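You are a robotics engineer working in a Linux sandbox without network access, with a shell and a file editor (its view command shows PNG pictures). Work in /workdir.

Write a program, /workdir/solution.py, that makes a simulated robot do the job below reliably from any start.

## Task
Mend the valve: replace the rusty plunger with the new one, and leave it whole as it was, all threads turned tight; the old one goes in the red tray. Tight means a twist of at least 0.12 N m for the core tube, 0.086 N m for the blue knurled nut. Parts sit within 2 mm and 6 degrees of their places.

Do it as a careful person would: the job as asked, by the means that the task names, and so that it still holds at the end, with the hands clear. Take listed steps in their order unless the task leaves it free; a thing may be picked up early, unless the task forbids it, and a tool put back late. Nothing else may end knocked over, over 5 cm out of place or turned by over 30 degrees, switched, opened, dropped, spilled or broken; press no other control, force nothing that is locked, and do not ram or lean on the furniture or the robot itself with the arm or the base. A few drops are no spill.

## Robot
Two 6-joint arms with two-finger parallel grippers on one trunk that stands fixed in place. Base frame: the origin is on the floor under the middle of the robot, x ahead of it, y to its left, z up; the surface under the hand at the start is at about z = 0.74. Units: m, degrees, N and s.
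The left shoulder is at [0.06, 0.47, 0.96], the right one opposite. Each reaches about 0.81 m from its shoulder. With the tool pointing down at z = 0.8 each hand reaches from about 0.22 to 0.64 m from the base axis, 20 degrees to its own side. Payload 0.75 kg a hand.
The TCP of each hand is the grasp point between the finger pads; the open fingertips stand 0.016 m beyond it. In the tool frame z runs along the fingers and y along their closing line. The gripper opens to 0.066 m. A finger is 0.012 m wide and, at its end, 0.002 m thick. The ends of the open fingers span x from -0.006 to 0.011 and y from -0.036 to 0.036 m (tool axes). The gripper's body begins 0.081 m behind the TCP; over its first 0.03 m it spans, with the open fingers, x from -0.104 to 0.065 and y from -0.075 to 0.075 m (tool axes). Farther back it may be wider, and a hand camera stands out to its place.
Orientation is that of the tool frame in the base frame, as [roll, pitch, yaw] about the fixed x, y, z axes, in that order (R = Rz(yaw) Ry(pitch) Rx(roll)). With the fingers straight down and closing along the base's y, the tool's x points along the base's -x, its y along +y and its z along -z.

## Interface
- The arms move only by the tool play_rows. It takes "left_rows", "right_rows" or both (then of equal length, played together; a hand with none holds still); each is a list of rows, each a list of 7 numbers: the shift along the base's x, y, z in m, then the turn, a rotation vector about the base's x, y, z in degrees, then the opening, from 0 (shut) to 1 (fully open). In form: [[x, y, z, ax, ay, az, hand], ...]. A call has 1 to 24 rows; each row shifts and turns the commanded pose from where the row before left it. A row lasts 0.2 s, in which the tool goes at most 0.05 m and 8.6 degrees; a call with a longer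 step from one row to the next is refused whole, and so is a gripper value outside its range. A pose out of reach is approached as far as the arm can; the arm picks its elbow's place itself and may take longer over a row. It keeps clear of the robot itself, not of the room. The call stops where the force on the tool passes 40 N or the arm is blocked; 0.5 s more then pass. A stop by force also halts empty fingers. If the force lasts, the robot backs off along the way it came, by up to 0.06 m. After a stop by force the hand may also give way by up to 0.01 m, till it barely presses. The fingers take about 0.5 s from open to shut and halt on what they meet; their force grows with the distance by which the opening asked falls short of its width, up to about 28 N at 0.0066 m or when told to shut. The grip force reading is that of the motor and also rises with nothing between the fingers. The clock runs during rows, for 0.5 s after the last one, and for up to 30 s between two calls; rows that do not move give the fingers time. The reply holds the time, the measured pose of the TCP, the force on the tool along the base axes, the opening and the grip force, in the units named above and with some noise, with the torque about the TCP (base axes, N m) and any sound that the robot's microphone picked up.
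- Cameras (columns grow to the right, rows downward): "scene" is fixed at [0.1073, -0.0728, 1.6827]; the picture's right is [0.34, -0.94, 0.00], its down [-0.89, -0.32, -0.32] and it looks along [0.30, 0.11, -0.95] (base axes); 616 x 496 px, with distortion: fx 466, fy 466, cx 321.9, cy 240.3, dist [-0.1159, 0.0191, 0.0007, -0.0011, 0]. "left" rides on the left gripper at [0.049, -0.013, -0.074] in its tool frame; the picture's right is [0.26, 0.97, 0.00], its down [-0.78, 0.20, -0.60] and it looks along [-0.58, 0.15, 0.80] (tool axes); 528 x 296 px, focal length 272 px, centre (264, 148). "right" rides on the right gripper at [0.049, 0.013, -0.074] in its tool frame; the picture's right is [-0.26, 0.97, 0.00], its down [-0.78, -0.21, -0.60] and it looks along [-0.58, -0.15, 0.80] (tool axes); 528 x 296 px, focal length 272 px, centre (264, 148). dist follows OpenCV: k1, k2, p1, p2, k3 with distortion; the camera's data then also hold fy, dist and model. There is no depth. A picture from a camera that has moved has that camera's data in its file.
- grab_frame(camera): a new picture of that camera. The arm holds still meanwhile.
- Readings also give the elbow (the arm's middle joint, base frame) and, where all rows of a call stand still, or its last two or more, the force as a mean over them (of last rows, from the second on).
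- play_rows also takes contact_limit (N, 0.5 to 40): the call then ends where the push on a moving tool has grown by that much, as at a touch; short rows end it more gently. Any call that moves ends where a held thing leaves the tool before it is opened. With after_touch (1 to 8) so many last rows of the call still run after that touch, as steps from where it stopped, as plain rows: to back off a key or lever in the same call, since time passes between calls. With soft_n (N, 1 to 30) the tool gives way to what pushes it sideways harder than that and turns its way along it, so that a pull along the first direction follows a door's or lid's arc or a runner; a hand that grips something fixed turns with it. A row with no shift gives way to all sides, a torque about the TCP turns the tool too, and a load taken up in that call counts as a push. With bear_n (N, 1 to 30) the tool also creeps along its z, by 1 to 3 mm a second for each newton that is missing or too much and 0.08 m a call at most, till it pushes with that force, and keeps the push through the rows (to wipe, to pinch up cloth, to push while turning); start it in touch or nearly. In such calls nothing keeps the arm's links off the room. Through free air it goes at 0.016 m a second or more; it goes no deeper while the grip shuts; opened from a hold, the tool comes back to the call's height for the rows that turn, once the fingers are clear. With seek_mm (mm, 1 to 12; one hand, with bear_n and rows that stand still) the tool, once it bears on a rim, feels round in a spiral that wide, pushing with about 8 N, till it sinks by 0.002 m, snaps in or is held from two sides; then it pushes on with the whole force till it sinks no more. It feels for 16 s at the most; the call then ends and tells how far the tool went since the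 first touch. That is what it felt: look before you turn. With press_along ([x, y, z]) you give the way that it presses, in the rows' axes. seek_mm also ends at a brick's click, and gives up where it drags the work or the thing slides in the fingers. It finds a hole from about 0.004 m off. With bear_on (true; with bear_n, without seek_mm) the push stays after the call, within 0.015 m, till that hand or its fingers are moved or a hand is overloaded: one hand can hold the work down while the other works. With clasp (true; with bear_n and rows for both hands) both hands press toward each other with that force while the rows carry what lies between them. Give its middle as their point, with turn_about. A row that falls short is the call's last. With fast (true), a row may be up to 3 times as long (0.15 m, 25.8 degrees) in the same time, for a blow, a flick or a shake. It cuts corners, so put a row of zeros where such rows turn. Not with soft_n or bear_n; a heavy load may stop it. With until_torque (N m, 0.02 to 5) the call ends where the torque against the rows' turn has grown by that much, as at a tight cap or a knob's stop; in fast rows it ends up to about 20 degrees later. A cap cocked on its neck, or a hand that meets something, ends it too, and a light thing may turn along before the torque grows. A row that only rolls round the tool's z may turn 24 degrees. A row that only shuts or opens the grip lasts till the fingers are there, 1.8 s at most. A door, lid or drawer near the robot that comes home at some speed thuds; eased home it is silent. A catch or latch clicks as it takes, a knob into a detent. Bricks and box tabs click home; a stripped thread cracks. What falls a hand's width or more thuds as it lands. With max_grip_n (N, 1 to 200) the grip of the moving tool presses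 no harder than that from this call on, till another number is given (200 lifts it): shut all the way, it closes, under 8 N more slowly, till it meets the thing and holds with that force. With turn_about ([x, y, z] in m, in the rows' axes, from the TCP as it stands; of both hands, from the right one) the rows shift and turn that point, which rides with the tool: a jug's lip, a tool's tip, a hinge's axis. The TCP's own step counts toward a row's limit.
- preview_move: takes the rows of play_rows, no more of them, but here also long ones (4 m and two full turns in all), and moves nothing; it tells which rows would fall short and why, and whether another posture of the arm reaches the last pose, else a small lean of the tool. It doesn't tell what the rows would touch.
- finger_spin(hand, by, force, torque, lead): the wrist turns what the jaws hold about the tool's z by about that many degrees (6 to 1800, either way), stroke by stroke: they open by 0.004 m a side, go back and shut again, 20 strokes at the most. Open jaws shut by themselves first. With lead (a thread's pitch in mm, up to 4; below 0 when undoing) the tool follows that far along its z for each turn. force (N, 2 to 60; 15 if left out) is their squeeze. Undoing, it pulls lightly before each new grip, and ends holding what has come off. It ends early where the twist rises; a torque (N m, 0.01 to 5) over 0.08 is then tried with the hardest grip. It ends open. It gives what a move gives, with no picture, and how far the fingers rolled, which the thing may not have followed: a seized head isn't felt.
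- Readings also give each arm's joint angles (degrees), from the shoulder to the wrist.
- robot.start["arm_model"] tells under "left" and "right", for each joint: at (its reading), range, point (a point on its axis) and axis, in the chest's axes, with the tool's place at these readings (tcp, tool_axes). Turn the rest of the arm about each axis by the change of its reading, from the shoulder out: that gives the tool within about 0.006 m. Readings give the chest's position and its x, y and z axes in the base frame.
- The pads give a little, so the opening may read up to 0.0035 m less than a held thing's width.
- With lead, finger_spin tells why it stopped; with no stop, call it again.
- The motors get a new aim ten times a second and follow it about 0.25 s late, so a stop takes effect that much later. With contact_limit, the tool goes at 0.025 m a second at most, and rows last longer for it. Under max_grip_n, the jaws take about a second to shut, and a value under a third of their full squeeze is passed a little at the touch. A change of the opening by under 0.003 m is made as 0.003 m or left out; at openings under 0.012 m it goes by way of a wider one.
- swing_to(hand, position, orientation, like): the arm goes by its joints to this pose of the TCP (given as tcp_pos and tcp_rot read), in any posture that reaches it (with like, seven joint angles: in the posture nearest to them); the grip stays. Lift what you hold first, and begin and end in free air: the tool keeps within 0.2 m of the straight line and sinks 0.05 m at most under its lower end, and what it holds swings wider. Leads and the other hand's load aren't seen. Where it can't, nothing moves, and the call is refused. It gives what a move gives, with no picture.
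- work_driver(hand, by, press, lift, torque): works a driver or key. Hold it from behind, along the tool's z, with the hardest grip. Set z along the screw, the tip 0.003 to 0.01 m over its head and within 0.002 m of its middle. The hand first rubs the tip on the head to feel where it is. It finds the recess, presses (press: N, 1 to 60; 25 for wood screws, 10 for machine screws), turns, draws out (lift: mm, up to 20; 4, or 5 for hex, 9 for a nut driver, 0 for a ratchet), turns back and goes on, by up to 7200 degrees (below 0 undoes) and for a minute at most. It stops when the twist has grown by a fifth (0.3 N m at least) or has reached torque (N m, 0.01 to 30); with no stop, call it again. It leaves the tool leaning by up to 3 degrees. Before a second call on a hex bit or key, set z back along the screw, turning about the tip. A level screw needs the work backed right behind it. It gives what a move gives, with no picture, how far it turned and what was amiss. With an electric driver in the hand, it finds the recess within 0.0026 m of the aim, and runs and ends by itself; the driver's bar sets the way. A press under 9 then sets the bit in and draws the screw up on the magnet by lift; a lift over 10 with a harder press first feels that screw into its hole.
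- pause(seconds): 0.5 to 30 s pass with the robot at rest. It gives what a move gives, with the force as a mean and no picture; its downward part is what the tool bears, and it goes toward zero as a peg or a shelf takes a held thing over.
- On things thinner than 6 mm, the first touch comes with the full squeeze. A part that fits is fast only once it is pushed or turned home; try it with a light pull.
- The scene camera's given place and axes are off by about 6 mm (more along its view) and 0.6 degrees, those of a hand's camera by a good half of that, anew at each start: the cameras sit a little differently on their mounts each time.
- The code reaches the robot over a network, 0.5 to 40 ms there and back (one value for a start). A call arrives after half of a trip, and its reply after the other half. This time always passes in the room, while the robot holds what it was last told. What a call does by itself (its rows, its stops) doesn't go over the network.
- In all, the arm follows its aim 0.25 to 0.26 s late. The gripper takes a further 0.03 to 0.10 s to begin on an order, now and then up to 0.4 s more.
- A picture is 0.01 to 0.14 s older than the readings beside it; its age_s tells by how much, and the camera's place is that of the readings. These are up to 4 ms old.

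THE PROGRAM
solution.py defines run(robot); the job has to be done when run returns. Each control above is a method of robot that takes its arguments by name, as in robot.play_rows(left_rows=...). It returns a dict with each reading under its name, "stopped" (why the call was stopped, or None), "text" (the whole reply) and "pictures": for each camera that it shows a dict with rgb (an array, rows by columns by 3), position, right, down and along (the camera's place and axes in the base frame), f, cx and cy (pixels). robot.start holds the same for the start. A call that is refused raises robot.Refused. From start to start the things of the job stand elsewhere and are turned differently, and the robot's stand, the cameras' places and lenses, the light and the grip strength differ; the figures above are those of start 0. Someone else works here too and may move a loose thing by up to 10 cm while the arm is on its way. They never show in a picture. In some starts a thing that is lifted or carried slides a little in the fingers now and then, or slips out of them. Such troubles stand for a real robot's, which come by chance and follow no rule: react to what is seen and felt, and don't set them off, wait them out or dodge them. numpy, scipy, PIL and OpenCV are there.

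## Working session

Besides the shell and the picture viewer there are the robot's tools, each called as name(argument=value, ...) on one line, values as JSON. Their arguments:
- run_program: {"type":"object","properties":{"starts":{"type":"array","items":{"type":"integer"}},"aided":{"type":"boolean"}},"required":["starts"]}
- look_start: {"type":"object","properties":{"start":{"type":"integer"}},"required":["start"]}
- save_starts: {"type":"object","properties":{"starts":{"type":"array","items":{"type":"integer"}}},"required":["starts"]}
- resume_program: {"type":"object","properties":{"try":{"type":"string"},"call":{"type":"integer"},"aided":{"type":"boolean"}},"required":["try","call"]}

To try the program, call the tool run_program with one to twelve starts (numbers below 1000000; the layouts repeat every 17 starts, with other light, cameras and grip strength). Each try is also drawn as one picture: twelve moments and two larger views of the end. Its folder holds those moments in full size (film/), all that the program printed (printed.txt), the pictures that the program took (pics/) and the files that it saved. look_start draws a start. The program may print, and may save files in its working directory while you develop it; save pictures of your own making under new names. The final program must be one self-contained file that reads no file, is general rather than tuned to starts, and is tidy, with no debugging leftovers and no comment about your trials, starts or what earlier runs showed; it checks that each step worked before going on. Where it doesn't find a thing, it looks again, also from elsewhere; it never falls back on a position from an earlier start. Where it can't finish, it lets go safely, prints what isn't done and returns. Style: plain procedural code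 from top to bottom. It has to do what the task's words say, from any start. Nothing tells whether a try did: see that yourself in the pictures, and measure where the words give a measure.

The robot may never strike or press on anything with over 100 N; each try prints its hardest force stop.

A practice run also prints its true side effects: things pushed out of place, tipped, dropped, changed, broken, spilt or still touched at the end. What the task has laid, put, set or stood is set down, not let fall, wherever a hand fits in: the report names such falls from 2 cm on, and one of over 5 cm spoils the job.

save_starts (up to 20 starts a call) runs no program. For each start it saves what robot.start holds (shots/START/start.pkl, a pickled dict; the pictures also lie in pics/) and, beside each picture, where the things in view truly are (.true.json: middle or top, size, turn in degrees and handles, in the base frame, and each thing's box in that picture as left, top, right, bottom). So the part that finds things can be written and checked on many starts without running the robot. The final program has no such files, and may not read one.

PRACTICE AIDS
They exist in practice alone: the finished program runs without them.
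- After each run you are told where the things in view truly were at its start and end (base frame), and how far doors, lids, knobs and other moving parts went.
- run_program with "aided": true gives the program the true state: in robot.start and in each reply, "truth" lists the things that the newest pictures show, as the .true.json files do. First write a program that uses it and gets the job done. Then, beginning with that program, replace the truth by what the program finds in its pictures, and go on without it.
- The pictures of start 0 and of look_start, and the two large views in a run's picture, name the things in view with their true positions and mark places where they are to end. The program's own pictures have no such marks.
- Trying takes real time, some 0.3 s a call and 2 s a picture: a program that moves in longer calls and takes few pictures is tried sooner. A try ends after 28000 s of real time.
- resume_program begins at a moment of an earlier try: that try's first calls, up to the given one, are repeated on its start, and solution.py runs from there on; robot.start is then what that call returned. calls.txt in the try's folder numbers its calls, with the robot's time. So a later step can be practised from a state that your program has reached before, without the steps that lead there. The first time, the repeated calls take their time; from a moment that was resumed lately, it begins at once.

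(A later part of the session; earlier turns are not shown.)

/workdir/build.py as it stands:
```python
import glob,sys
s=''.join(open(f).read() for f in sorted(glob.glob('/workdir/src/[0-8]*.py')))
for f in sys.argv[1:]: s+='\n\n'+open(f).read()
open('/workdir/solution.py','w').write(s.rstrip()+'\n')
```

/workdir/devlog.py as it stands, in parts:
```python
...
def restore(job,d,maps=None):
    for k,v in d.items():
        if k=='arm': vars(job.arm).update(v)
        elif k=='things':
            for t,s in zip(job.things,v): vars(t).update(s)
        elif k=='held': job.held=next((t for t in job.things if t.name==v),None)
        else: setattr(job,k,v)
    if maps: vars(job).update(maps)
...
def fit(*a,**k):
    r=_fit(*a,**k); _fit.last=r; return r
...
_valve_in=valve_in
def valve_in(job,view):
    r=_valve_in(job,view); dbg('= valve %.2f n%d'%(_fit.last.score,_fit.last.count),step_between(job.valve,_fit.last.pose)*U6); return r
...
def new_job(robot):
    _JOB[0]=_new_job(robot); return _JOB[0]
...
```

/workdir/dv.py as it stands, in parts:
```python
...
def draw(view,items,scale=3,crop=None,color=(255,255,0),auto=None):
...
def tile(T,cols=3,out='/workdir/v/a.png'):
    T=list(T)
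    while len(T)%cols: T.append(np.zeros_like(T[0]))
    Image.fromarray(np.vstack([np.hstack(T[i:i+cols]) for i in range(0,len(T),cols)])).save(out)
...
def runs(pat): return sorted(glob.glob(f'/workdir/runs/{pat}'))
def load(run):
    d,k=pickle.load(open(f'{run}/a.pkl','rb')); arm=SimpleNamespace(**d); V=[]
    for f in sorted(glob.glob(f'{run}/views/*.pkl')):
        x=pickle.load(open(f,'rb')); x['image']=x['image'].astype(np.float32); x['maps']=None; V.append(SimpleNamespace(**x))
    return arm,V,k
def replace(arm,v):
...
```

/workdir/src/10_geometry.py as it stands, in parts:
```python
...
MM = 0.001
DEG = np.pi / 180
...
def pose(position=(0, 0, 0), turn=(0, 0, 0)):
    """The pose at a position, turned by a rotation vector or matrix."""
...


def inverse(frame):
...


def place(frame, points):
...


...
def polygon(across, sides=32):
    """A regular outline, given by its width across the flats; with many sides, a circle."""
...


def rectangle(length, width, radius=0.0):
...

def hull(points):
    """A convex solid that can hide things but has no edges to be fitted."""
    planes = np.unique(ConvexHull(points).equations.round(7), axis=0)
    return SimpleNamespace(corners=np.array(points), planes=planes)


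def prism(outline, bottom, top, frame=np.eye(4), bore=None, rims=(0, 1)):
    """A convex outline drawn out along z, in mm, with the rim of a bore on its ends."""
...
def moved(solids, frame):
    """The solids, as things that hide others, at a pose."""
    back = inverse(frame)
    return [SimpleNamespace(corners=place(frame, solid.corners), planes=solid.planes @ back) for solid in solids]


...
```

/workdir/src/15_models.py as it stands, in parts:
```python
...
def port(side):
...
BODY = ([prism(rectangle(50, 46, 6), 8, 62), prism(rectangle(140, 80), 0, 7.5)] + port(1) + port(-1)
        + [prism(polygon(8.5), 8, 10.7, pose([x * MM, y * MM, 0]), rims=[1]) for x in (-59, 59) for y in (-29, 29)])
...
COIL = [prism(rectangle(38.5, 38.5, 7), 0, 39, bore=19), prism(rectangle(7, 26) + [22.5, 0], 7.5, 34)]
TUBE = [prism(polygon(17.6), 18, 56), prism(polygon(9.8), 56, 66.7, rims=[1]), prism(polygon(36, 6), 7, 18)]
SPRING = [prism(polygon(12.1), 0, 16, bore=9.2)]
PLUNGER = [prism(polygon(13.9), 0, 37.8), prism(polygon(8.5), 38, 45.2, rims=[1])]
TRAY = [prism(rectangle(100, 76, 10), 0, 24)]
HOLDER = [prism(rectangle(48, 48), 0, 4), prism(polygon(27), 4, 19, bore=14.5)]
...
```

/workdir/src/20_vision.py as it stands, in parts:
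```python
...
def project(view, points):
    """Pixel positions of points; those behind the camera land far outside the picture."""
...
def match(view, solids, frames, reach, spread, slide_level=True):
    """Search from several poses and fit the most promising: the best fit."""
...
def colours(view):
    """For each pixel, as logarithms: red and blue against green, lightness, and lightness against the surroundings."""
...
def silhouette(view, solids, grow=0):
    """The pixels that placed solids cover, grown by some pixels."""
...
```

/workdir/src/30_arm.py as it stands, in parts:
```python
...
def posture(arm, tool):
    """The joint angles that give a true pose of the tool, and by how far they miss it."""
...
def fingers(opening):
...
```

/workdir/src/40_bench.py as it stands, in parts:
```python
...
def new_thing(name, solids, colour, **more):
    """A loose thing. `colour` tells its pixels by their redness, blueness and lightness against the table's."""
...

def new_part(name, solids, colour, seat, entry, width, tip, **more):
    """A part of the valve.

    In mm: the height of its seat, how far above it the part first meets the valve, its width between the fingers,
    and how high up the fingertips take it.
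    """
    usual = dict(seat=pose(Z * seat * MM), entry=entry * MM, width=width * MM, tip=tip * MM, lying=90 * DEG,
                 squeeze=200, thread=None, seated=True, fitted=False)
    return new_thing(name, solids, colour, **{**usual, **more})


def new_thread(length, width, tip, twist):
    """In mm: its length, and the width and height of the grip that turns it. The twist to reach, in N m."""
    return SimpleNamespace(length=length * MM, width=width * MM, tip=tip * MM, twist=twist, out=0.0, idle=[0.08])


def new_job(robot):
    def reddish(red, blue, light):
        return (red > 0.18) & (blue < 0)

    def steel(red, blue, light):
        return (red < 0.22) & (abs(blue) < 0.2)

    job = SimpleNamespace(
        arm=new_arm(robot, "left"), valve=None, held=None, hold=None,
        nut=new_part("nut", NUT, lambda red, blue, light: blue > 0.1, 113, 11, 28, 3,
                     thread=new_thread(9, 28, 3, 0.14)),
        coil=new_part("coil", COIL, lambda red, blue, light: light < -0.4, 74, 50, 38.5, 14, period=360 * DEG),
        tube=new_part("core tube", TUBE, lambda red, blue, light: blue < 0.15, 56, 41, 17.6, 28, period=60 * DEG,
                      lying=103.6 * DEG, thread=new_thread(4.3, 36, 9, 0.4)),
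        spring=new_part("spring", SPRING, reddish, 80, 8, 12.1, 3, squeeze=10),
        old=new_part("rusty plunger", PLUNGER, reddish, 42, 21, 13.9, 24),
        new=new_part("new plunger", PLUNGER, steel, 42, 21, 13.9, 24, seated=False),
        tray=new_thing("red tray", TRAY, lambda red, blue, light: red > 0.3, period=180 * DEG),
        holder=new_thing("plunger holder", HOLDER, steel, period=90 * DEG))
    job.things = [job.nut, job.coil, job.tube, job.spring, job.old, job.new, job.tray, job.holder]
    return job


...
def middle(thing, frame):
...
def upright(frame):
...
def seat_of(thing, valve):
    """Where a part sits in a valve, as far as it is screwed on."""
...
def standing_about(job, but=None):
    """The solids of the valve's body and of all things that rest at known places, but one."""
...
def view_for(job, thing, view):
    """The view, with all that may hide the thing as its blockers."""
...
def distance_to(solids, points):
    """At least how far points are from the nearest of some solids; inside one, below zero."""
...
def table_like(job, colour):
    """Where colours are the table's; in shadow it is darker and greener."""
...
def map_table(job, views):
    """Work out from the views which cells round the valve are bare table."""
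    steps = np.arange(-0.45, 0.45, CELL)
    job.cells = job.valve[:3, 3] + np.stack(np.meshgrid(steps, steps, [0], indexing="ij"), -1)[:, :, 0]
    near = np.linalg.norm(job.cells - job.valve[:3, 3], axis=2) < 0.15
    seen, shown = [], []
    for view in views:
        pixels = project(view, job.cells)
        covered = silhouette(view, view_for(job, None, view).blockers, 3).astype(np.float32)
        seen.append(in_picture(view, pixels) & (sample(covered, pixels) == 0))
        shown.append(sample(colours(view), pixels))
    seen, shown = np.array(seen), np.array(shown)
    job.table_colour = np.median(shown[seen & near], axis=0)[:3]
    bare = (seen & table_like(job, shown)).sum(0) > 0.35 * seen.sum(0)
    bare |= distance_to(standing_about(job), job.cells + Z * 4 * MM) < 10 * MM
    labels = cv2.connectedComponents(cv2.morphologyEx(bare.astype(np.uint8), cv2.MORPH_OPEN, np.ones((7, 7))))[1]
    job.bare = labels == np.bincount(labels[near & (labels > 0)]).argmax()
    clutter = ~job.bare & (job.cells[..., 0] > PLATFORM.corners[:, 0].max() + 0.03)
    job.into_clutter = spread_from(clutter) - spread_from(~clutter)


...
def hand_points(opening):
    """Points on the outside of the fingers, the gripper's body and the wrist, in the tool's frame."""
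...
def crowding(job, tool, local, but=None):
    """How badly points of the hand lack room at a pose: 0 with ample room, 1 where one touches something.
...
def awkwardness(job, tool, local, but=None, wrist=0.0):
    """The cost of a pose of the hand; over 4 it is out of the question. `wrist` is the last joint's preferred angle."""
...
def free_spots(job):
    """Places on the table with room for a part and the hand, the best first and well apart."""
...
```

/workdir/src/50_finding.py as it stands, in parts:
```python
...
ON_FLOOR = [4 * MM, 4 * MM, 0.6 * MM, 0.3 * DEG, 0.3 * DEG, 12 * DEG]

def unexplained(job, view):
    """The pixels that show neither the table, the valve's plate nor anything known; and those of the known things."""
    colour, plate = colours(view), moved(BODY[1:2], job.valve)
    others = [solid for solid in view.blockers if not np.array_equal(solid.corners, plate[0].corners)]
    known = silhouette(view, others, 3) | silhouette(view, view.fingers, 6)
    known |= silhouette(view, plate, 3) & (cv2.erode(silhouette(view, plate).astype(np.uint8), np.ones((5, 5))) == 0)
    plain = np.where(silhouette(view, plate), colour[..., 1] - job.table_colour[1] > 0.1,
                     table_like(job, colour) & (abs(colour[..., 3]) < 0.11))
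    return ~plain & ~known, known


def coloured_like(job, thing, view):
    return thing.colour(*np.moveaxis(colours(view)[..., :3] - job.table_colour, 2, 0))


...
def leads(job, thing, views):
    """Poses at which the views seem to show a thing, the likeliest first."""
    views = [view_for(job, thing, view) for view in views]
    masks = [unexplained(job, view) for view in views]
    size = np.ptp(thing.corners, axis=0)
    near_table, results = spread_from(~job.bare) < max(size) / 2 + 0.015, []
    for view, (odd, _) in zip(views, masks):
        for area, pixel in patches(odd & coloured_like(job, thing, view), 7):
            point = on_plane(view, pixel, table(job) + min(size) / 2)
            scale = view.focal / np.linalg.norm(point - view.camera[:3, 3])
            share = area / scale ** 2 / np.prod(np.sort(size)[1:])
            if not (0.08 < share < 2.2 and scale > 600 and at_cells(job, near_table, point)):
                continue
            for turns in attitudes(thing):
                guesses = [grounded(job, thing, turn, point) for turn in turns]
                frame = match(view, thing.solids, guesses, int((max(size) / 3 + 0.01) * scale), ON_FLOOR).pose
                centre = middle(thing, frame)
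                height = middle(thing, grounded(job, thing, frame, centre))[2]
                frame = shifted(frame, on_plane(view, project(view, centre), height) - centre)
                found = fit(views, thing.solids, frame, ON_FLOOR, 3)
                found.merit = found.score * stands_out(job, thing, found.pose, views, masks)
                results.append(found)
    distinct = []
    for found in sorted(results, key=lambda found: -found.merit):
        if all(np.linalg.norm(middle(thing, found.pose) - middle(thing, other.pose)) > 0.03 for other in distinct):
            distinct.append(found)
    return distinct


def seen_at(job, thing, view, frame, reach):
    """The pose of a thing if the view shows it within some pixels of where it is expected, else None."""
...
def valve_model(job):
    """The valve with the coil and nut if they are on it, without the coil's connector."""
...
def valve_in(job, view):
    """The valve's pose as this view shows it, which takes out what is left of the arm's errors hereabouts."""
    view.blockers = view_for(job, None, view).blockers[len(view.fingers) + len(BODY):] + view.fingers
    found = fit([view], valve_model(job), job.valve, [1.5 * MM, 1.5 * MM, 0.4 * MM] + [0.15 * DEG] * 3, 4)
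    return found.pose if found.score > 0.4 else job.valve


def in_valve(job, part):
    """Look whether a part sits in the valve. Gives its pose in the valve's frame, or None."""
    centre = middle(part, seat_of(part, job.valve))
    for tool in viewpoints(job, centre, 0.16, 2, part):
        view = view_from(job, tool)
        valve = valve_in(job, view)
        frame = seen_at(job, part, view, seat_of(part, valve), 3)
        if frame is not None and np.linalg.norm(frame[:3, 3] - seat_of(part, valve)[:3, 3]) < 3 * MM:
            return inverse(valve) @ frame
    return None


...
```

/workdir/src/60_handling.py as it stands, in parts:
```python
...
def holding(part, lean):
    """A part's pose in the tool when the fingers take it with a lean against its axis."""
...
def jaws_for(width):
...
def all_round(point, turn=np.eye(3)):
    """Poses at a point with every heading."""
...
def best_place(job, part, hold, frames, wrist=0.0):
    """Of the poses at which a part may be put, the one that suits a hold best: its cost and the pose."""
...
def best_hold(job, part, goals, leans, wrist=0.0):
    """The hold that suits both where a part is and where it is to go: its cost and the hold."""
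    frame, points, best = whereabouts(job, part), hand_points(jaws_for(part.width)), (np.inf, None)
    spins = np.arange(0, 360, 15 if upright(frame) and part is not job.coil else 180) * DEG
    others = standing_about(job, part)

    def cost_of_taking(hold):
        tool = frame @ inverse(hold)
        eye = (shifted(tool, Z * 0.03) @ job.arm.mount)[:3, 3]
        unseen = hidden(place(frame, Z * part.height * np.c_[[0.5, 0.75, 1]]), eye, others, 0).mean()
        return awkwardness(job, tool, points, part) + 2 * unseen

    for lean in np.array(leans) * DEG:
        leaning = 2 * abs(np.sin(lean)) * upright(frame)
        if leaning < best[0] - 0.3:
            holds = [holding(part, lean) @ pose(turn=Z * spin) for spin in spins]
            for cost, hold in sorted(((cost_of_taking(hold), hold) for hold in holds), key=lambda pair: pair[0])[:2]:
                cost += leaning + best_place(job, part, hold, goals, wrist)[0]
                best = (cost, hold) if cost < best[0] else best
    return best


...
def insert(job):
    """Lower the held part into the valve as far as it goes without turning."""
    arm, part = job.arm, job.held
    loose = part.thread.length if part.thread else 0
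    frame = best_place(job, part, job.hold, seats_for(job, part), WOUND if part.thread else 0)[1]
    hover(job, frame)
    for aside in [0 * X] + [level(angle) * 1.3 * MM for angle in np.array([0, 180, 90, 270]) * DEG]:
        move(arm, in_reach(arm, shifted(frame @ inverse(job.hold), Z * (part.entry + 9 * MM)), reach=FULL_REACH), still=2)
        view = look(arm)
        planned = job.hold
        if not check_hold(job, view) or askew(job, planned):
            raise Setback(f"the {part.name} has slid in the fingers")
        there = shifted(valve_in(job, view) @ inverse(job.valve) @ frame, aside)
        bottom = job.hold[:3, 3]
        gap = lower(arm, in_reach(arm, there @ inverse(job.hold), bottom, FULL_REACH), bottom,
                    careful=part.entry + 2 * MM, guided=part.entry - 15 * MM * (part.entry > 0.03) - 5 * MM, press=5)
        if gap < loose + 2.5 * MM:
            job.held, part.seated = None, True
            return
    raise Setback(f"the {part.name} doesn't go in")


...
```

```bash
cd /workdir && grep -v '^ *\. ' runs/031_start1/dev.txt | grep -v -e 'look' -e settle | awk 'NR<=175' | cut -c1-170
```

```text
> survey  call 1
  = spot_valve  -> fit 0.67 m0.00 n361 <[377.5 162.9 737.8] z[  0  -1 100] y91>
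  > study_valve <[377.5 162.9 737.8] z[  0  -1 100] y91> call 3
  < study_valve 
  = leads red tray -> fit 0.54 m0.49 n699 <[453.1  13.5 739.1] z[  1  -2 100] y51> | fit 0.20 m0.08 n693 <[432.2  -8.7 740.7] z[  1  -1 100] y50>
  = leads plunger holder -> fit 0.71 m0.69 n357 <[348.8 -37.8 740.7] z[  0   0 100] y90> | fit 0.20 m0.09 n356 <[622.  346.2 740.9] z[  0   0 100] y7> | fit 0.21 m0.08 n2
  > recognise new plunger call 46
    = leads new plunger -> fit 0.63 m0.40 n300 <[481.  163.8 740.9] z[  0   0 100] y-7> | fit 0.26 m0.12 n81 <[338.3 435.  748. ] z[-100    3    0] y-7> | fit 0.23 m0.08 
    = leads new plunger -> fit 0.49 m0.25 n108 <[480.7 164.9 740.9] z[  0   0 100] y2> | fit 0.19 m0.14 n6 <[381.4 435.8 748.1] z[100  -1   0] y-177> | fit 0.23 m0.07 n46
    = convincing fit 0.49 m0.25 n108 <[480.7 164.9 740.9] z[  0   0 100] y2> -> True
  < recognise True
> strip  call 54
  > unscrew nut call 54
    > grip_thread nut -2.793 call 54
      > lower <[380.6 153.2 873.2] z[   0    0 -100] y-25> call 59
      < lower -0.0004046
      = valve 0.67 n334 [ 0.2 -0.7  0.2  0.1  0.  -0.1]
      = shut_on nut 0.028 -> True
    < grip_thread <[380.8 152.4 854.4] z[  0   0 100] y89>
    = comes_off  -> False
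    > grip_thread nut -2.793 call 80
      = valve 0.67 n311 [ 0.1 -0.5  0.2  0.2  0.1 -0.1]
      = shut_on nut 0.028 -> True
    < grip_thread <[380.9 152.3 855.7] z[  0   0 100] y89>
    = comes_off  -> False
    > grip_thread nut -2.793 call 96
      = valve 0.67 n296 [-0.  -0.8  0.3  0.2  0.1 -0.1]
      = shut_on nut 0.028 -> True
    < grip_thread <[380.7 152.1 857.2] z[  0   0 100] y89>
    = comes_off  -> False
    > grip_thread nut -2.793 call 112
      = valve 0.68 n296 [ 0.2 -0.7  0.3  0.3  0.  -0.1]
      = shut_on nut 0.028 -> True
    < grip_thread <[380.9 152.  858.5] z[  0   0 100] y89>
    = comes_off  -> False
    > grip_thread nut -2.793 call 124
      = valve 0.69 n318 [ 0.1 -0.7  0.2  0.2  0.  -0.1]
      = shut_on nut 0.028 -> True
    < grip_thread <[380.9 152.1 859.7] z[  0   0 100] y89>
    = comes_off  -> False
    > grip_thread nut -2.793 call 146
      = valve 0.69 n312 [ 0.4 -0.7  0.2  0.2 -0.  -0.1]
      = shut_on nut 0.028 -> True
    < grip_thread <[381.  152.1 861.1] z[  0   0 100] y89>
    = comes_off  -> False
    > grip_thread nut -2.793 call 159
      = valve 0.67 n315 [ 0.2 -0.4  0.2  0.3  0.  -0. ]
      = shut_on nut 0.028 -> True
    < grip_thread <[381.  152.2 862.4] z[  0  -1 100] y89>
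    = comes_off  -> True
  > park  call 178
    = hold nut 0.73 n96 <[-2.8  0.7 21.5] z[  -1    1 -100] y-114> chg [-2.9  0.8  2.8  0.   0.4  0.1]
    = is_clear  -> True
    > put_down <[380.6 288.2 741.2] z[  0   0 100] y-75> call 182
      > lower <[377.6 287.7 755.6] z[   1    1 -100] y171> call 183
      < lower 0.003743
      = convincing fit 0.60 m0.57 n100 <[380.8 286.7 740.8] z[ -2   0 100] y-83> -> True
  = best_hold coil -> (2.998, <[-2.7  0.  29.7] z[ 34   0 -94] y180>)
  > take coil <[-2.7  0.  29.7] z[ 34   0 -94] y180> call 205
    = valve 0.68 n237 [ 0.3  0.1  0.1  0.   0.  -0.1]
    > lower <[380.9 145.7 844.2] z[  0  34 -94] y89> call 211
    < lower -0.00127
    = shut_on coil 0.0385 -> True
  > park  call 219
    = hold coil 0.44 n175 <[-4.3  0.2 26.4] z[ 40   0 -92] y-179> chg [-0.9  0.1 -1.6  0.3 -3.2  0.2]
    = is_clear  -> True
    > put_down <[275.6  68.2 741.2] z[  0   0 100] y-30> call 223
      > lower <[281.3  64.8 760. ] z[-35  20 -92] y151> call 224
      < lower 0.009069
      = convincing fit 0.60 m0.48 n128 <[277.2  68.2 741.4] z[  0   2 100] y-30> -> True
  > unscrew core tube call 237
    > grip_thread core tube -2.793 call 237
      > lower <[380.6 153.2 822.2] z[   0    0 -100] y-25> call 242
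      < lower 0.0002187
      = valve 0.61 n451 [ 0.1 -0.9  0.5  0.   0.  -0.1]
      = shut_on core tube 0.036 -> True
    < grip_thread <[380.8 152.3 797.5] z[  1   0 100] y150>
    = comes_off  -> False
    > grip_thread core tube -2.793 call 265
      = valve 0.61 n431 [ 0.2 -1.2  0.6 -0.   0.  -0.2]
      = shut_on core tube 0.036 -> True
    < grip_thread <[380.9 152.  798.8] z[  0   0 100] y141>
    = comes_off  -> False
    > grip_thread core tube -2.793 call 282
      = valve 0.59 n436 [ 0.2 -1.   0.5  0.  -0.  -0.1]
      = shut_on core tube 0.036 -> True
    < grip_thread <[380.9 152.2 800. ] z[  0   0 100] y82>
    = comes_off  -> False
    > grip_thread core tube -2.793 call 298
      = valve 0.60 n419 [ 0.2 -0.9  0.4  0.   0.  -0.1]
      = shut_on core tube 0.036 -> True
    < grip_thread <[380.9 152.3 801.1] z[  0   0 100] y82>
    = comes_off  -> True
  > park  call 310
    = hold core tube 0.49 n277 <[-0.   0.3 26.9] z[  -3    1 -100] y-90> chg [ 0.   0.3  0.9  0.6  2.  -0.3]
    = is_clear  -> True
    > put_down <[275.6 238.2 734.2] z[  0   0 100] y180> call 314
      > lower <[275. 239. 754.] z[   1   -3 -100] y90> call 315
      < lower 0.01312
      = convincing fit 0.48 m0.31 n173 <[276.4 235.9 735.3] z[  0   0 100] y-180> -> True
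  = best_hold spring -> (0.2472, <[ 3.6  0.  19. ] z[   0    0 -100] y45>)
  > take spring <[ 3.6  0.  19. ] z[   0    0 -100] y45> call 325
    = valve 0.67 n369 [ 0.2  0.4  0.4  0.1 -0.2 -0.1]
    > lower <[383.1 150.9 840.6] z[   0    0 -100] y134> call 331
    < lower -0.001027
    = shut_on spring 0.0121 -> True
  > park  call 339
    = hold spring 0.59 n65 <[ 1.5  0.1 17.8] z[   3    0 -100] y45> chg [-0.4  0.   0.2 -0.1 -1.4  0. ]
    = is_clear  -> True
    > put_down <[485.6 238.2 741.2] z[  0   0 100] y135> call 343
      > lower <[487.7 238.2 751.9] z[  -3    0 -100] y-180> call 344
      < lower 0.006405
      = convincing fit 0.68 m0.55 n62 <[485.8 237.4 741.2] z[ -1   0 100] y134> -> True
> discard  call 359
  = best_hold rusty plunger -> (0.4933, <[ 8.5  0.  40. ] z[-17   0 -98] y45>)
  > take rusty plunger <[ 8.5  0.  40. ] z[-17   0 -98] y45> call 359
    = valve 0.65 n308 [ 0.3  0.5  0.6  0.2 -0.1 -0.1]
    > lower <[381.8 152.5 824.6] z[ 12 -12 -99] y134> call 365
    < lower 0.0004458
    = shut_on rusty plunger 0.0139 -> True
  = hold rusty plunger 0.72 n80 <[ 8.   0.3 41.7] z[-16   0 -99] y45> chg [-1.1  0.4  1.4 -0.1 -0.9  0.2]
  = convincing fit 0.77 m0.73 n56 <[452.6  16.4 740.3] z[  1  -2 100] y50> -> True
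  > put_down <[452.6  16.4 744.3] z[  0   0 100] y90> call 380
    > lower <[453.1  15.3 779.7] z[ 12 -11 -99] y135> call 381
    < lower 0.007444
    = convincing fit 0.69 m0.00 n54 <[453.3  15.3 745. ] z[  0   1 100] y96> -> False
  ! put_down the rusty plunger is not where it was
! discard the rusty plunger is not where it was
> free_hand  call 394
> discard  call 395
  > hunt rusty plunger call 395
    > recognise rusty plunger call 407
      = leads rusty plunger -> 
    < recognise False
    > recognise rusty plunger call 419
      = leads rusty plunger -> 
    < recognise False
    > recognise rusty plunger call 433
      = leads rusty plunger -> fit 0.23 m-0.16 n93 <[597.4 244.8 741.1] z[  0   0 100] y-1> | fit 0.24 m-0.22 n108 <[611.6 270.7 747.9] z[  6 100   0] y93> | fit 0.31 m-0
    < recognise False
    > recognise rusty plunger call 447
      = leads rusty plunger -> 
    < recognise False
    > recognise rusty plunger call 460
      = leads rusty plunger -> fit 0.28 m0.02 n48 <[ 334.9 -258.2  748.4] z[-100    6    0] y175> | fit 0.20 m0.01 n84 <[ 373.5 -239.8  748.2] z[ 85 -53   0] y151> | fit 
    < recognise False
    > recognise rusty plunger call 473
      = leads rusty plunger -> fit 0.21 m-0.03 n49 <[ 367.9 -226.8  748.1] z[-84 -54   0] y38> | fit 0.19 m-0.04 n30 <[ 323.1 -252.   741.2] z[  0   0 100] y1>
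    < recognise False
  ! hunt the rusty plunger is nowhere to be seen
! discard the rusty plunger is nowhere to be seen
> free_hand  call 473
> discard  call 474
  > hunt rusty plunger call 474
    > recognise rusty plunger call 487
      = leads rusty plunger -> fit 0.26 m-0.10 n80 <[616.2 -79.1 741.2] z[  0   0 100] y2>
    < recognise False
    > recognise rusty plunger call 500
      = leads rusty plunger -> 
    < recognise False
    > recognise rusty plunger call 514
      = leads rusty plunger -> fit 0.35 m-0.04 n18 <[226.5 213.9 748.2] z[71 70  0] y46> | fit 0.23 m-0.16 n97 <[597.5 244.7 741. ] z[  0   0 100] y-4> | fit 0.24 m-0.16 
    < recognise False
    > recognise rusty plunger call 528
      = leads rusty plunger -> 
    < recognise False
    > recognise rusty plunger call 541
      = leads rusty plunger -> fit 0.25 m0.03 n79 <[ 377.8 -244.4  748. ] z[ 88 -48   0] y155> | fit 0.26 m0.01 n63 <[ 300.7 -261.7  748.1] z[98 20  0] y-172> | fit 0.17 
    < recognise False
    > recognise rusty plunger call 554
      = leads rusty plunger -> fit 0.15 m-0.04 n46 <[ 343.7 -258.2  741.2] z[  0   0 100] y-0> | fit 0.31 m-0.21 n61 <[614.4 -35.  748.1] z[ 18 -98   0] y99>
    < recognise False
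  ! hunt the rusty plunger is nowhere to be seen
! discard the rusty plunger is nowhere to be seen
> free_hand  call 554
```

```bash
cd /workdir && cat >> dv.py <<'E'
exec(compile(''.join(open('/workdir/devlog.py').read().split('def restore')[1].split('_look=look')[0].join(['def restore',''])),'dl','exec'))
def getview(run,k):
    run=run if run.startswith('/') else runs(run+'*')[0]
    d=pickle.load(open(f'{run}/views/{k:03d}.pkl','rb')); d['image']=cv2.imdecode(d['image'],1).astype(np.float32); d['maps']=d['colours']=None
    global new_arm; keep=new_arm; new_arm=lambda r,h:SimpleNamespace(); job=new_job(None); new_arm=keep
    import os
    restore(job,d.pop('job'),pickle.load(open(f'{run}/maps.pkl','rb')) if os.path.exists(f'{run}/maps.pkl') else None)
    return job,SimpleNamespace(**d)
def allviews(run):
    run=run if run.startswith('/') else runs(run+'*')[0]
    for k in range(len(glob.glob(f'{run}/views/*.pkl'))): yield (k,*getview(run,k))
def localview(job,v): return SimpleNamespace(**{**vars(v),'camera':job.arm.mount,'blockers':moved(fingers(v.opening),pose())})
E
cat > t17.py <<'E'
from dv import *
T=[]
for k,job,v in allviews('031'):
    if k>50: break
    if job.held:
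        l=localview(job,v); T.append(draw(l,[(job.held.solids,job.hold)],2,auto=(340,330))); print(k,job.held.name,v.stack,job.hold[:3,3]*1e3)
    elif v.stack[-1]=='put_down' and k>30: T.append(draw(v,[(BODY,job.valve)],1)[:,94:434].repeat(1,0)); T[-1]=np.pad(T[-1],((0,34),(0,0),(0,0)))
tile(T,3)
E
python t17.py
```

```text
23 nut ['strip', 'park'] [ 0.14 -0.06 18.73]
26 coil ['strip', 'park'] [-3.42  0.09 28.01]
32 core tube ['strip', 'park'] [-0.04 -0.02 25.94]
35 spring ['strip', 'park'] [ 1.96  0.02 17.57]
38 rusty plunger ['discard'] [ 9.02 -0.12 40.26]
39 rusty plunger ['discard'] [ 7.96  0.27 41.67]
```

View /workdir/v/a.png

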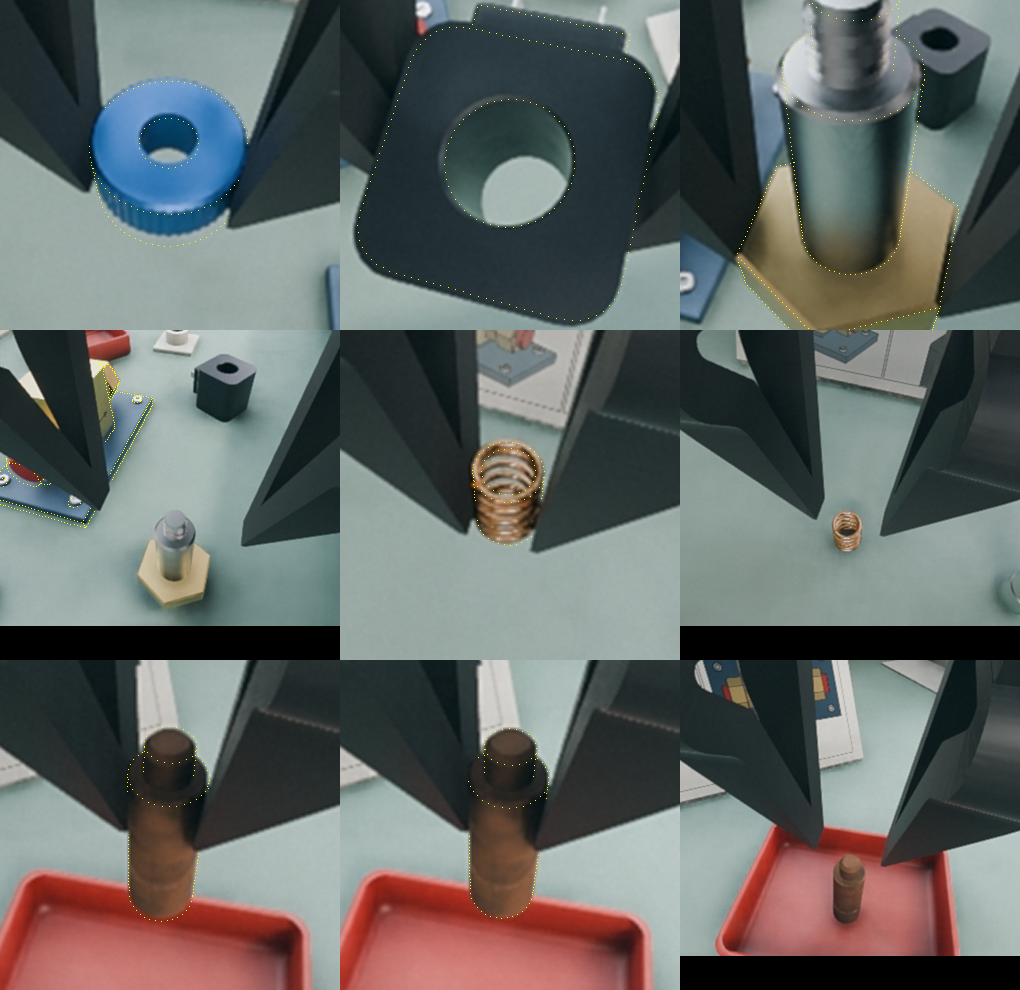

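```bash
cd /workdir && cat > t18.py <<'E'
from dv import *
T=[]
for k in (34,37):
    job,v=getview('031',k); S=[prism(polygon(d),61.9,62,rims=[1]) for d in (24,)]+[prism(polygon(30),61.9,62,rims=[1])]
    v.blockers=[]; T.append(draw(v,[([s],job.valve) for s in S],4,auto=(400,400)))
tile(T,2)
E
python t18.py; cat > sub.py <<'E'
def sub(f,a,b):
    import glob
    f=glob.glob(f'/workdir/src/{f}*')[0] if not f.endswith('.py') else f
    s=open(f).read(); assert s.count(a)==1,(f,a,s.count(a)); open(f,'w').write(s.replace(a,b))
def cut(f,a,b,new):
    import glob
    f=glob.glob(f'/workdir/src/{f}*')[0]; s=open(f).read(); i=s.index(a); j=s.index(b,i) if b else len(s); open(f,'w').write(s[:i]+new+s[j:])
E
```

```text
(no output)
```

View /workdir/v/a.png

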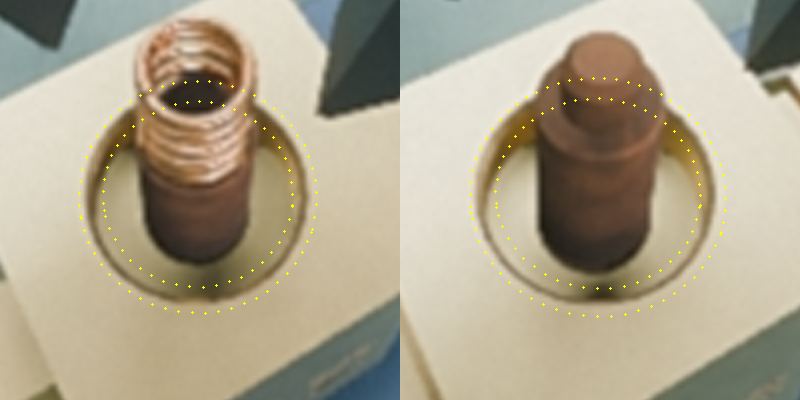

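```bash
cd /workdir && python - <<'E'
from sub import *
sub('10','return SimpleNamespace(corners=np.array(points), planes=planes)','return SimpleNamespace(corners=np.array(points), planes=planes, backdrop=False)')
sub('10','    return [SimpleNamespace(corners=place(frame, solid.corners), planes=solid.planes @ back) for solid in solids]',
'''    return [SimpleNamespace(corners=place(frame, solid.corners), planes=solid.planes @ back, backdrop=solid.backdrop)
            for solid in solids]''')
cut('15','BODY =','NUT =','''def backdrop(solids):
    """Mark solids as ones that other things may rest on and show against."""
    for solid in solids:
        solid.backdrop = True
    return solids


def tray():
    """The tray's outlines, which are solid only in its floor, and its four walls."""
    outlines = [prism(rectangle(100, 76, 10), 0, 24), prism(rectangle(94, 70, 7), 23.8, 24, rims=[1])]
    for outline in outlines:
        outline.planes = prism(rectangle(98, 74, 10), 0, 4).planes
    walls = [rectangle(2.5, 62) + [side * 48.5, 0] for side in (1, -1)]
    walls += [rectangle(86, 2.5) + [0, side * 36.5] for side in (1, -1)]
    return backdrop(outlines + [hull(prism(wall, 0, 23.5).corners) for wall in walls])


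PLATE = backdrop([prism(rectangle(140, 80), 0, 7.5)])
BODY = ([prism(rectangle(50, 46, 6), 8, 62, bore=27.5)] + PLATE + port(1) + port(-1)
        + [prism(polygon(8.5), 8, 10.7, pose([x * MM, y * MM, 0]), rims=[1]) for x in (-59, 59) for y in (-29, 29)])
''')
sub('15','prism(polygon(36, 6), 7, 18)]','prism(polygon(36, 6), 7, 18),\n        prism(polygon(26), 0, 6.8, rims=[0])]')
sub('15','TRAY = [prism(rectangle(100, 76, 10), 0, 24)]','TRAY = tray()')
cut('50','def unexplained','def coloured_like','''def unexplained(job, view):
    """The pixels that show neither the table, the valve's plate, the tray nor anything known; and the known ones."""
    colour = colours(view)
    red, blue, _ = np.moveaxis(colour[..., :3] - job.table_colour, 2, 0)
    known = silhouette(view, [solid for solid in view.blockers if not solid.backdrop], 3)
    known |= silhouette(view, view.fingers, 6)
    backdrops = silhouette(view, [solid for solid in view.blockers if solid.backdrop]).astype(np.uint8)
    known |= cv2.morphologyEx(backdrops, cv2.MORPH_GRADIENT, np.ones((7, 7))) > 0
    plain = np.where(backdrops, (red > 0.3) & (blue > -0.08), table_like(job, colour) & (abs(colour[..., 3]) < 0.11))
    plain = np.where(silhouette(view, moved(PLATE, job.valve)), blue > 0.1, plain)
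    return ~plain & ~known, known


''')
cut('50','def valve_in','def in_valve','''def valve_view(job, view):
    """The view, with all that may hide the valve as its blockers."""
    blockers = view_for(job, None, view).blockers
    view.blockers = view.fingers + blockers[len(view.fingers) + len(BODY):]
    return view


def valve_in(job, view):
    """The valve's pose as this view shows it, which takes out what is left of the arm's errors hereabouts."""
    found = fit([valve_view(job, view)], valve_model(job), job.valve, [1.5 * MM] * 2 + [0.4 * MM] + [0.15 * DEG] * 3)
    return found.pose if found.score > 0.4 else job.valve


''')
sub('50','''    blockers = view_for(job, None, view).blockers
    view.blockers = view.fingers + blockers[len(view.fingers) + len(BODY):]
    return view
''','''    view_for(job, None, view)
    view.blockers = [solid for solid in view.blockers if not solid.of_valve]
    return view
''') if 0 else None
cut('40','def new_part','def new_thread','''def new_part(name, solids, colour, seat, entry, guided, width, tip, **more):
    """A part of the valve.

    In mm: the height of its seat; how far above that it first meets the valve, and from where a bore guides it;
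    its width between the fingers, and how high up the fingertips take it.
    """
    usual = dict(seat=pose(Z * seat * MM), entry=entry * MM, guided=guided * MM, width=width * MM, tip=tip * MM,
                 lying=90 * DEG, squeeze=200, thread=None, seated=True, fitted=False)
    return new_thing(name, solids, colour, **{**usual, **more})


''')
s=open('src/40_bench.py').read()
for a,b in (('113, 11, 28','113, 11, 0, 28'),('74, 50, 38.5','74, 50, 35, 38.5'),('56, 41, 17.6','56, 41, 21, 17.6'),('80, 8, 12.1','80, 8, 4, 12.1'),('42, 21, 13.9','42, 16, 10, 13.9')): s=s.replace(a,b)
open('src/40_bench.py','w').write(s)
sub('60','guided=part.entry - 15 * MM * (part.entry > 0.03) - 5 * MM','guided=part.guided')
sub('60','+ 2 * unseen','+ 2 * unseen * (not part.seated)')
sub('60','leaning = 2 * abs(np.sin(lean)) * upright(frame)','leaning = (0.6 + 2 * abs(np.sin(lean))) * (upright(frame) and lean != 0)')
E
cat > t19.py <<'E'
from dv import *
job,v=getview('031',40)
view_for(job,job.old,v); odd,known=unexplained(job,v); c=colours(v)[...,:3]-job.table_colour
p=project(v,middle(job.old,job.old.pose)).astype(int)
print('plunger',c[p[1]-16:p[1]+17:4,p[0]].T,'tray',c[p[1],p[0]-60:p[0]+61:12].T,sep='\n')
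print(seen_at(job,job.old,v,job.old.pose,8) is not None,[(f.score,f.merit) for f in leads(job,job.old,[v])])
job,v=getview('031',25); job.coil.seated=True; print([best_hold(job,job.coil,all_round(free_spots(job)[0]),[l])[0] for l in (0,10,20)])
E
python t19.py
```

```text
Traceback (most recent call last):
  File "/workdir/t19.py", line 3, in <module>
    view_for(job,job.old,v); odd,known=unexplained(job,v); c=colours(v)[...,:3]-job.table_colour
                                       ~~~~~~~~~~~^^^^^^^
  File "lib", line 928, in unexplained
AttributeError: 'types.SimpleNamespace' object has no attribute 'backdrop'
```

```bash
cd /workdir && sed -i 's/    return job,SimpleNamespace(\*\*d)/    return job,placed(job.arm,SimpleNamespace(**d))/' dv.py && python t19.py
```

```text
plunger
[[ 0.43  0.48  0.46  0.48  0.48  0.4   0.34  0.39  0.43]
 [-0.16 -0.2  -0.18 -0.21 -0.22 -0.19 -0.17 -0.19 -0.23]
 [-1.05 -1.   -1.   -0.98 -0.98 -0.85 -0.86 -1.06 -1.  ]]
tray
[[ 0.56  0.55  0.55  0.54  0.48  0.48  0.51  0.47  0.48  0.48  0.49]
 [-0.   -0.01 -0.01 -0.01 -0.22 -0.22 -0.12  0.02  0.01  0.01  0.  ]
 [-0.39 -0.35 -0.33 -0.33 -0.77 -0.98 -1.25 -0.31 -0.26 -0.25 -0.28]]
True [(np.float64(0.6970469958426693), np.float64(0.49316247345546627)), (np.float64(0.7537635242264429), np.float64(0.4804065054719044)), (np.float64(0.5960574814455745), np.float64(0.33885871269074397)), (np.float64(0.1385114748002377), np.float64(0.028020015617363593))]
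[np.float64(1.1837417912183907), np.float64(2.224554808533113), np.float64(2.362555369480906)]
```

```bash
cd /workdir && cat > t19.py <<'E'
from dv import *
job,v=getview('031',40)
L=leads(job,job.old,[v]); print([(round(f.score,2),f.count,f.pose[:3,3]*1e3,f.pose[:3,2]) for f in L])
tile([draw(v,[(PLUNGER,f.pose) for f in L[:3]],2)],1)
job,v=getview('031',25); job.coil.seated=True
for sp in (0,np.pi):
    T=job.valve@job.coil.seat@inverse(holding(job.coil,0)@pose(turn=Z*sp)); P=hand_points(jaws_for(.0385)); print(crowding(job,T,P,job.coil),posture(job.arm,T)[0]/DEG,awkwardness(job,T,P,job.coil))
print(best_place(job,job.coil,holding(job.coil,0),all_round(free_spots(job)[0])))
E
python t19.py
```

```text
[(np.float64(0.7), 16, array([475.59, -23.72, 748.1 ]), array([0.65, 0.76, 0.  ])), (np.float64(0.75), 81, array([453.5 ,  15.27, 744.95]), array([-0.,  0.,  1.])), (np.float64(0.6), 45, array([504.19,  38.74, 748.16]), array([-0.77,  0.64, -0.  ])), (np.float64(0.14), 51, array([436.49, -33.36, 741.17]), array([0., 0., 1.]))]
0 [ 44.96  28.15  92.19  -0.03  59.7  -45.62] 0.23895318711356595
0 [ 44.28  27.34  93.59   0.04  59.04 133.67] 0.6999674909082941
(np.float64(0.9447886041048248), array([[-0.  ,  1.  ,  0.  ,  0.28],
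       [-1.  , -0.  ,  0.  ,  0.07],
       [ 0.  ,  0.  ,  1.  ,  0.74],
       [ 0.  ,  0.  ,  0.  ,  1.  ]]))
```

View /workdir/v/a.png

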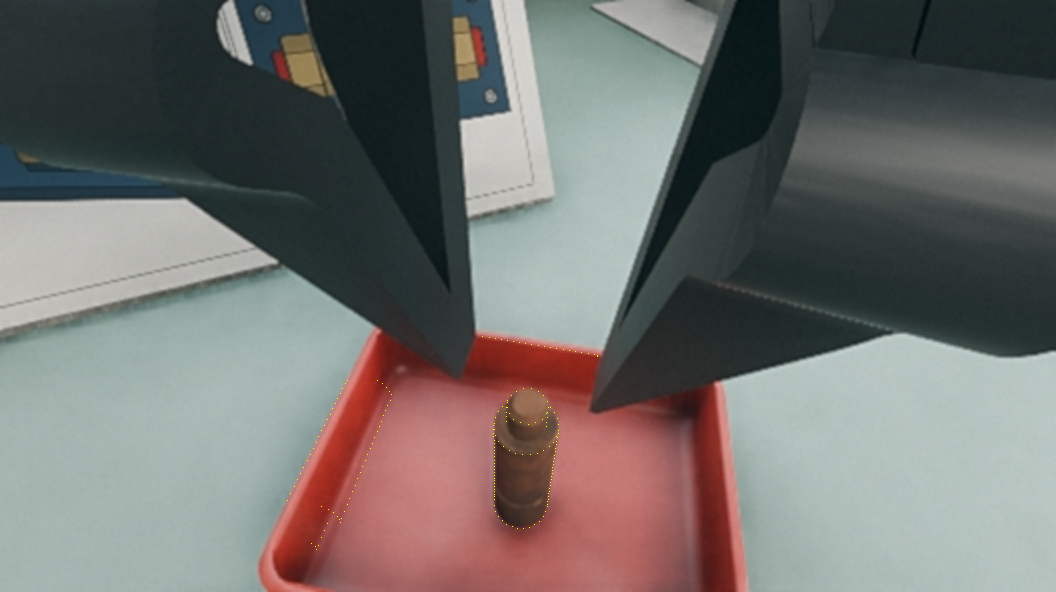

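```bash
cd /workdir && python - <<'E'
from sub import *
sub('50','''    plain = np.where(backdrops, (red > 0.3) & (blue > -0.08), table_like(job, colour) & (abs(colour[..., 3]) < 0.11))
''','''    plain = table_like(job, colour) & (abs(colour[..., 3]) < 0.11)
    plain = np.where(backdrops, (red > 0.3) & (blue > -0.25 * red), plain)
''')
sub('50','''                results.append(found)
''','''                if distance_to(standing_about(job, thing), middle(thing, found.pose)) > 3 * MM:
                    results.append(found)
''')
E
python t19.py | head -1; python build.py devlog.py
cat > lg.sh <<'E'
#!/bin/bash
# lg.sh run [from-pattern] [lines]
f=$(ls -d /workdir/runs/$1*|head -1)/dev.txt
sed -n "/${2:-survey}/,\$p" $f | grep -v '^ *\. ' | grep -v -e 'look ' -e settle -e '> lower' -e '= valve' -e '< grip_thread' -e 'shut_on.*True'| head -${3:-60} | cut -c1-150
E
chmod +x lg.sh
```

```text
[(np.float64(0.76), 81, array([453.5 ,  15.27, 744.95]), array([-0.,  0.,  1.])), (np.float64(0.51), 12, array([505.33,  10.97, 748.17]), array([-0.65, -0.76, -0.  ]))]
```

run_program(starts=[1,3], aided=true)

```text
start 1: the program ran to its end; ended at 2856 s after 1544 calls; force stops 0; side effects: none; picture: runs/032_start1/film.png
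truly, at the start (base frame, m): new plunger middle [0.475, 0.166, 0.763], turned -125.0 degrees; black coil middle [0.375, 0.151, 0.834], turned -90.0 degrees; core tube middle [0.375, 0.155, 0.83], turned -90.0 degrees; blue knurled nut middle [0.375, 0.155, 0.86], turned -90.0 degrees; reject tray top [0.449, 0.016, 0.744], turned -129.0 degrees; plunger holder middle [0.345, -0.035, 0.75], turned -90.0 degrees; red tray middle [0.449, 0.016, 0.752], turned -129.0 degrees; red lead middle [0.283, -0.311, 0.745]; blue lead middle [0.313, -0.323, 0.746]
truly, at the end (base frame, m): plunger spring middle [0.481, 0.239, 0.748], turned -45.0 degrees; black coil middle [0.272, 0.065, 0.76], turned -87.0 degrees; core tube middle [0.27, 0.239, 0.774], turned -178.0 degrees; blue knurled nut middle [0.374, 0.288, 0.747], turned -145.0 degrees; red tray middle [0.449, 0.016, 0.752], turned -129.0 degrees; plunger holder middle [0.345, -0.035, 0.75], turned -90.0 degrees; blue lead middle [0.313, -0.323, 0.746]; blue plug middle [0.336, -0.373, 0.747], turned -90.0 degrees; red lead middle [0.283, -0.311, 0.745]; red plug middle [0.336, -0.419, 0.747], turned -90.0 degrees; valve leaflet middle [0.673, 0.138, 0.873], turned -94.0 degrees; wiring chart middle [0.684, -0.445, 0.873], turned -90.0 degrees
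Setback: the new plunger isn't in its place
Setback: the new plunger is not where it was
Setback: the new plunger is not where it was
Setback: the new plunger is not where it was
Setback: the new plunger is not where it was
Setback: the new plunger is nowhere to be seen
Setback: the new plunger is not where it was
Setback: the new plunger is not where it was
Setback: the new plunger is not where it was
Setback: the new plunger is not where it was
Setback: the new plunger is not where it was
Setback: the new plunger is not where it was
Setback: the new plunger is not where it was
Setback: the new plunger is not where it was
Setback: the new plunger is not where it was
Setback: the new plunger is not where it was
Not done: rebuild the valve with the new plunger

start 3: the program ran to its end; ended at 3142 s after 1682 calls; force stops 0; side effects: none; picture: runs/032_start3/film.png
truly, at the start (base frame, m): new plunger middle [0.307, 0.199, 0.763], turned 118.0 degrees; black coil middle [0.375, 0.201, 0.834], turned -90.0 degrees; core tube middle [0.375, 0.205, 0.83], turned -90.0 degrees; blue knurled nut middle [0.375, 0.205, 0.86], turned -90.0 degrees; reject tray top [0.446, 0.058, 0.744], turned 113.0 degrees; plunger holder middle [0.345, 0.015, 0.75], turned -90.0 degrees; red tray middle [0.446, 0.058, 0.752], turned 113.0 degrees; red lead middle [0.283, -0.261, 0.745]; blue lead middle [0.313, -0.273, 0.746]; blue plug middle [0.336, -0.323, 0.747], turned -90.0 degrees
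truly, at the end (base frame, m): new plunger middle [0.375, 0.205, 0.805], turned 113.0 degrees; plunger spring middle [0.271, 0.292, 0.748], turned -134.0 degrees; black coil middle [0.381, 0.339, 0.76], turned -16.0 degrees; core tube middle [0.27, 0.122, 0.774], turned 180.0 degrees; blue knurled nut middle [0.511, 0.206, 0.747], turned 115.0 degrees; rusty plunger middle [0.444, 0.06, 0.767], turned -91.0 degrees; reject tray top [0.446, 0.058, 0.744], turned 113.0 degrees; plunger holder middle [0.345, 0.015, 0.75], turned -90.0 degrees; blue plug middle [0.336, -0.323, 0.747], turned -90.0 degrees; red plug middle [0.336, -0.369, 0.747], turned -90.0 degrees; blue lead middle [0.313, -0.273, 0.746]; red lead middle [0.283, -0.261, 0.745]; red tray middle [0.446, 0.058, 0.752], turned 113.0 degrees
Setback: the new plunger isn't in its place
Setback: the new plunger is nowhere to be seen
Setback: the new plunger is not where it was
Setback: the new plunger is nowhere to be seen
Setback: the new plunger is not where it was
Setback: the new plunger is nowhere to be seen
Setback: the new plunger is nowhere to be seen
Setback: the new plunger is nowhere to be seen
Setback: the new plunger is not where it was
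Setback: the new plunger is not where it was
Setback: the new plunger is not where it was
Setback: the new plunger is nowhere to be seen
Setback: the new plunger is not where it was
Setback: the new plunger is nowhere to be seen
Setback: the new plunger is not where it was
Setback: the new plunger is nowhere to be seen
Not done: rebuild the valve with the new plunger
```

```bash
cd /workdir && ./lg.sh 032_start3 '> rebuild' 26; cat > t20.py <<'E'
from dv import *
T=[]
for run in ('032_start1','032_start3'):
  n=0
  for k,job,v in allviews(run):
    if v.stack[-1] in('in_valve','insert') and n<3:
        n+=1
        if job.held: T.append(draw(localview(job,v),[(job.held.solids,job.hold)],2,auto=(340,330))); n-=len(T)%4==1; continue
        W=valve_in(job,v); view_for(job,job.new,v); f=match(v,PLUNGER,[seat_of(job.new,W)],3,ON_FLOOR); T.append(draw(v,[(PLUNGER,f.pose)],3,auto=(340,330))); print(k,f.score,f.count)
tile(T,4)
E
python t20.py
```

```text
> rebuild  call 402
  = best_hold new plunger 0 -> (0.2421, <[ 3.6  0.  40. ] z[   0    0 -100] y150>)
  > take new plunger <[ 3.6  0.  40. ] z[   0    0 -100] y150> call 402
    = convincing fit 0.62 m0.31 n65 <[320.8 203.6 739.3] z[  0  -1 100] y-4> -> True
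    = convincing fit 0.52 m0.25 n82 <[321.3 203.5 739.1] z[  0  -1 100] y1> -> True
    < lower 0.0002212
  > insert  call 419
    = hold new plunger 0.70 n82 <[ 2.7 -0.3 41. ] z[   1    0 -100] y145> chg [-0.9 -0.2  0.8  0.1 -0.8 -0.2]
    = hold new plunger 0.70 n82 <[ 3.  -0.2 41. ] z[   0    0 -100] y145> chg [ 0.2  0.1  0.1 -0.2  0.5 -0.1]
    < lower 0.0004251
  > in_valve new plunger call 447
    = convincing fit 0.69 m0.00 n42 <[389.1 209.1 781.5] z[  0   0 100] y87> -> False
    = convincing fit 0.72 m0.00 n46 <[389.5 208.9 781.8] z[  0   0 100] y91> -> False
! rebuild the new plunger isn't in its place
> free_hand  call 454
> rebuild  call 455
  > in_valve new plunger call 455
    = convincing fit 0.67 m0.00 n44 <[389.2 209.1 781.5] z[  0   0 100] y96> -> False
    = convincing fit 0.75 m0.00 n44 <[389.1 209.2 781.9] z[  0   0 100] y91> -> False
  > hunt new plunger call 461
    > recognise new plunger call 474
      = leads new plunger -> fit 0.26 m0.03 n123 <[292.7 137.8 739.2] z[  0   0 100] y0> | fit 0.07 m-0.00 n40 <[274.8 111.6 739.6] z[  0   0 100] y0>
    < recognise False
    > recognise new plunger call 487
      = leads new plunger -> fit 0.27 m0.03 n125 <[292.8 138.4 739.7] z[  0   0 100] y5> | fit 0.06 m-0.00 n41 <[275.  111.5 739.6] z[  0   0 100] y-0
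    < recognise False
45 0.6430959789481151 43
46 0.6545567124644575 45
45 0.6899963929355593 42
46 0.7241299835187082 46
```

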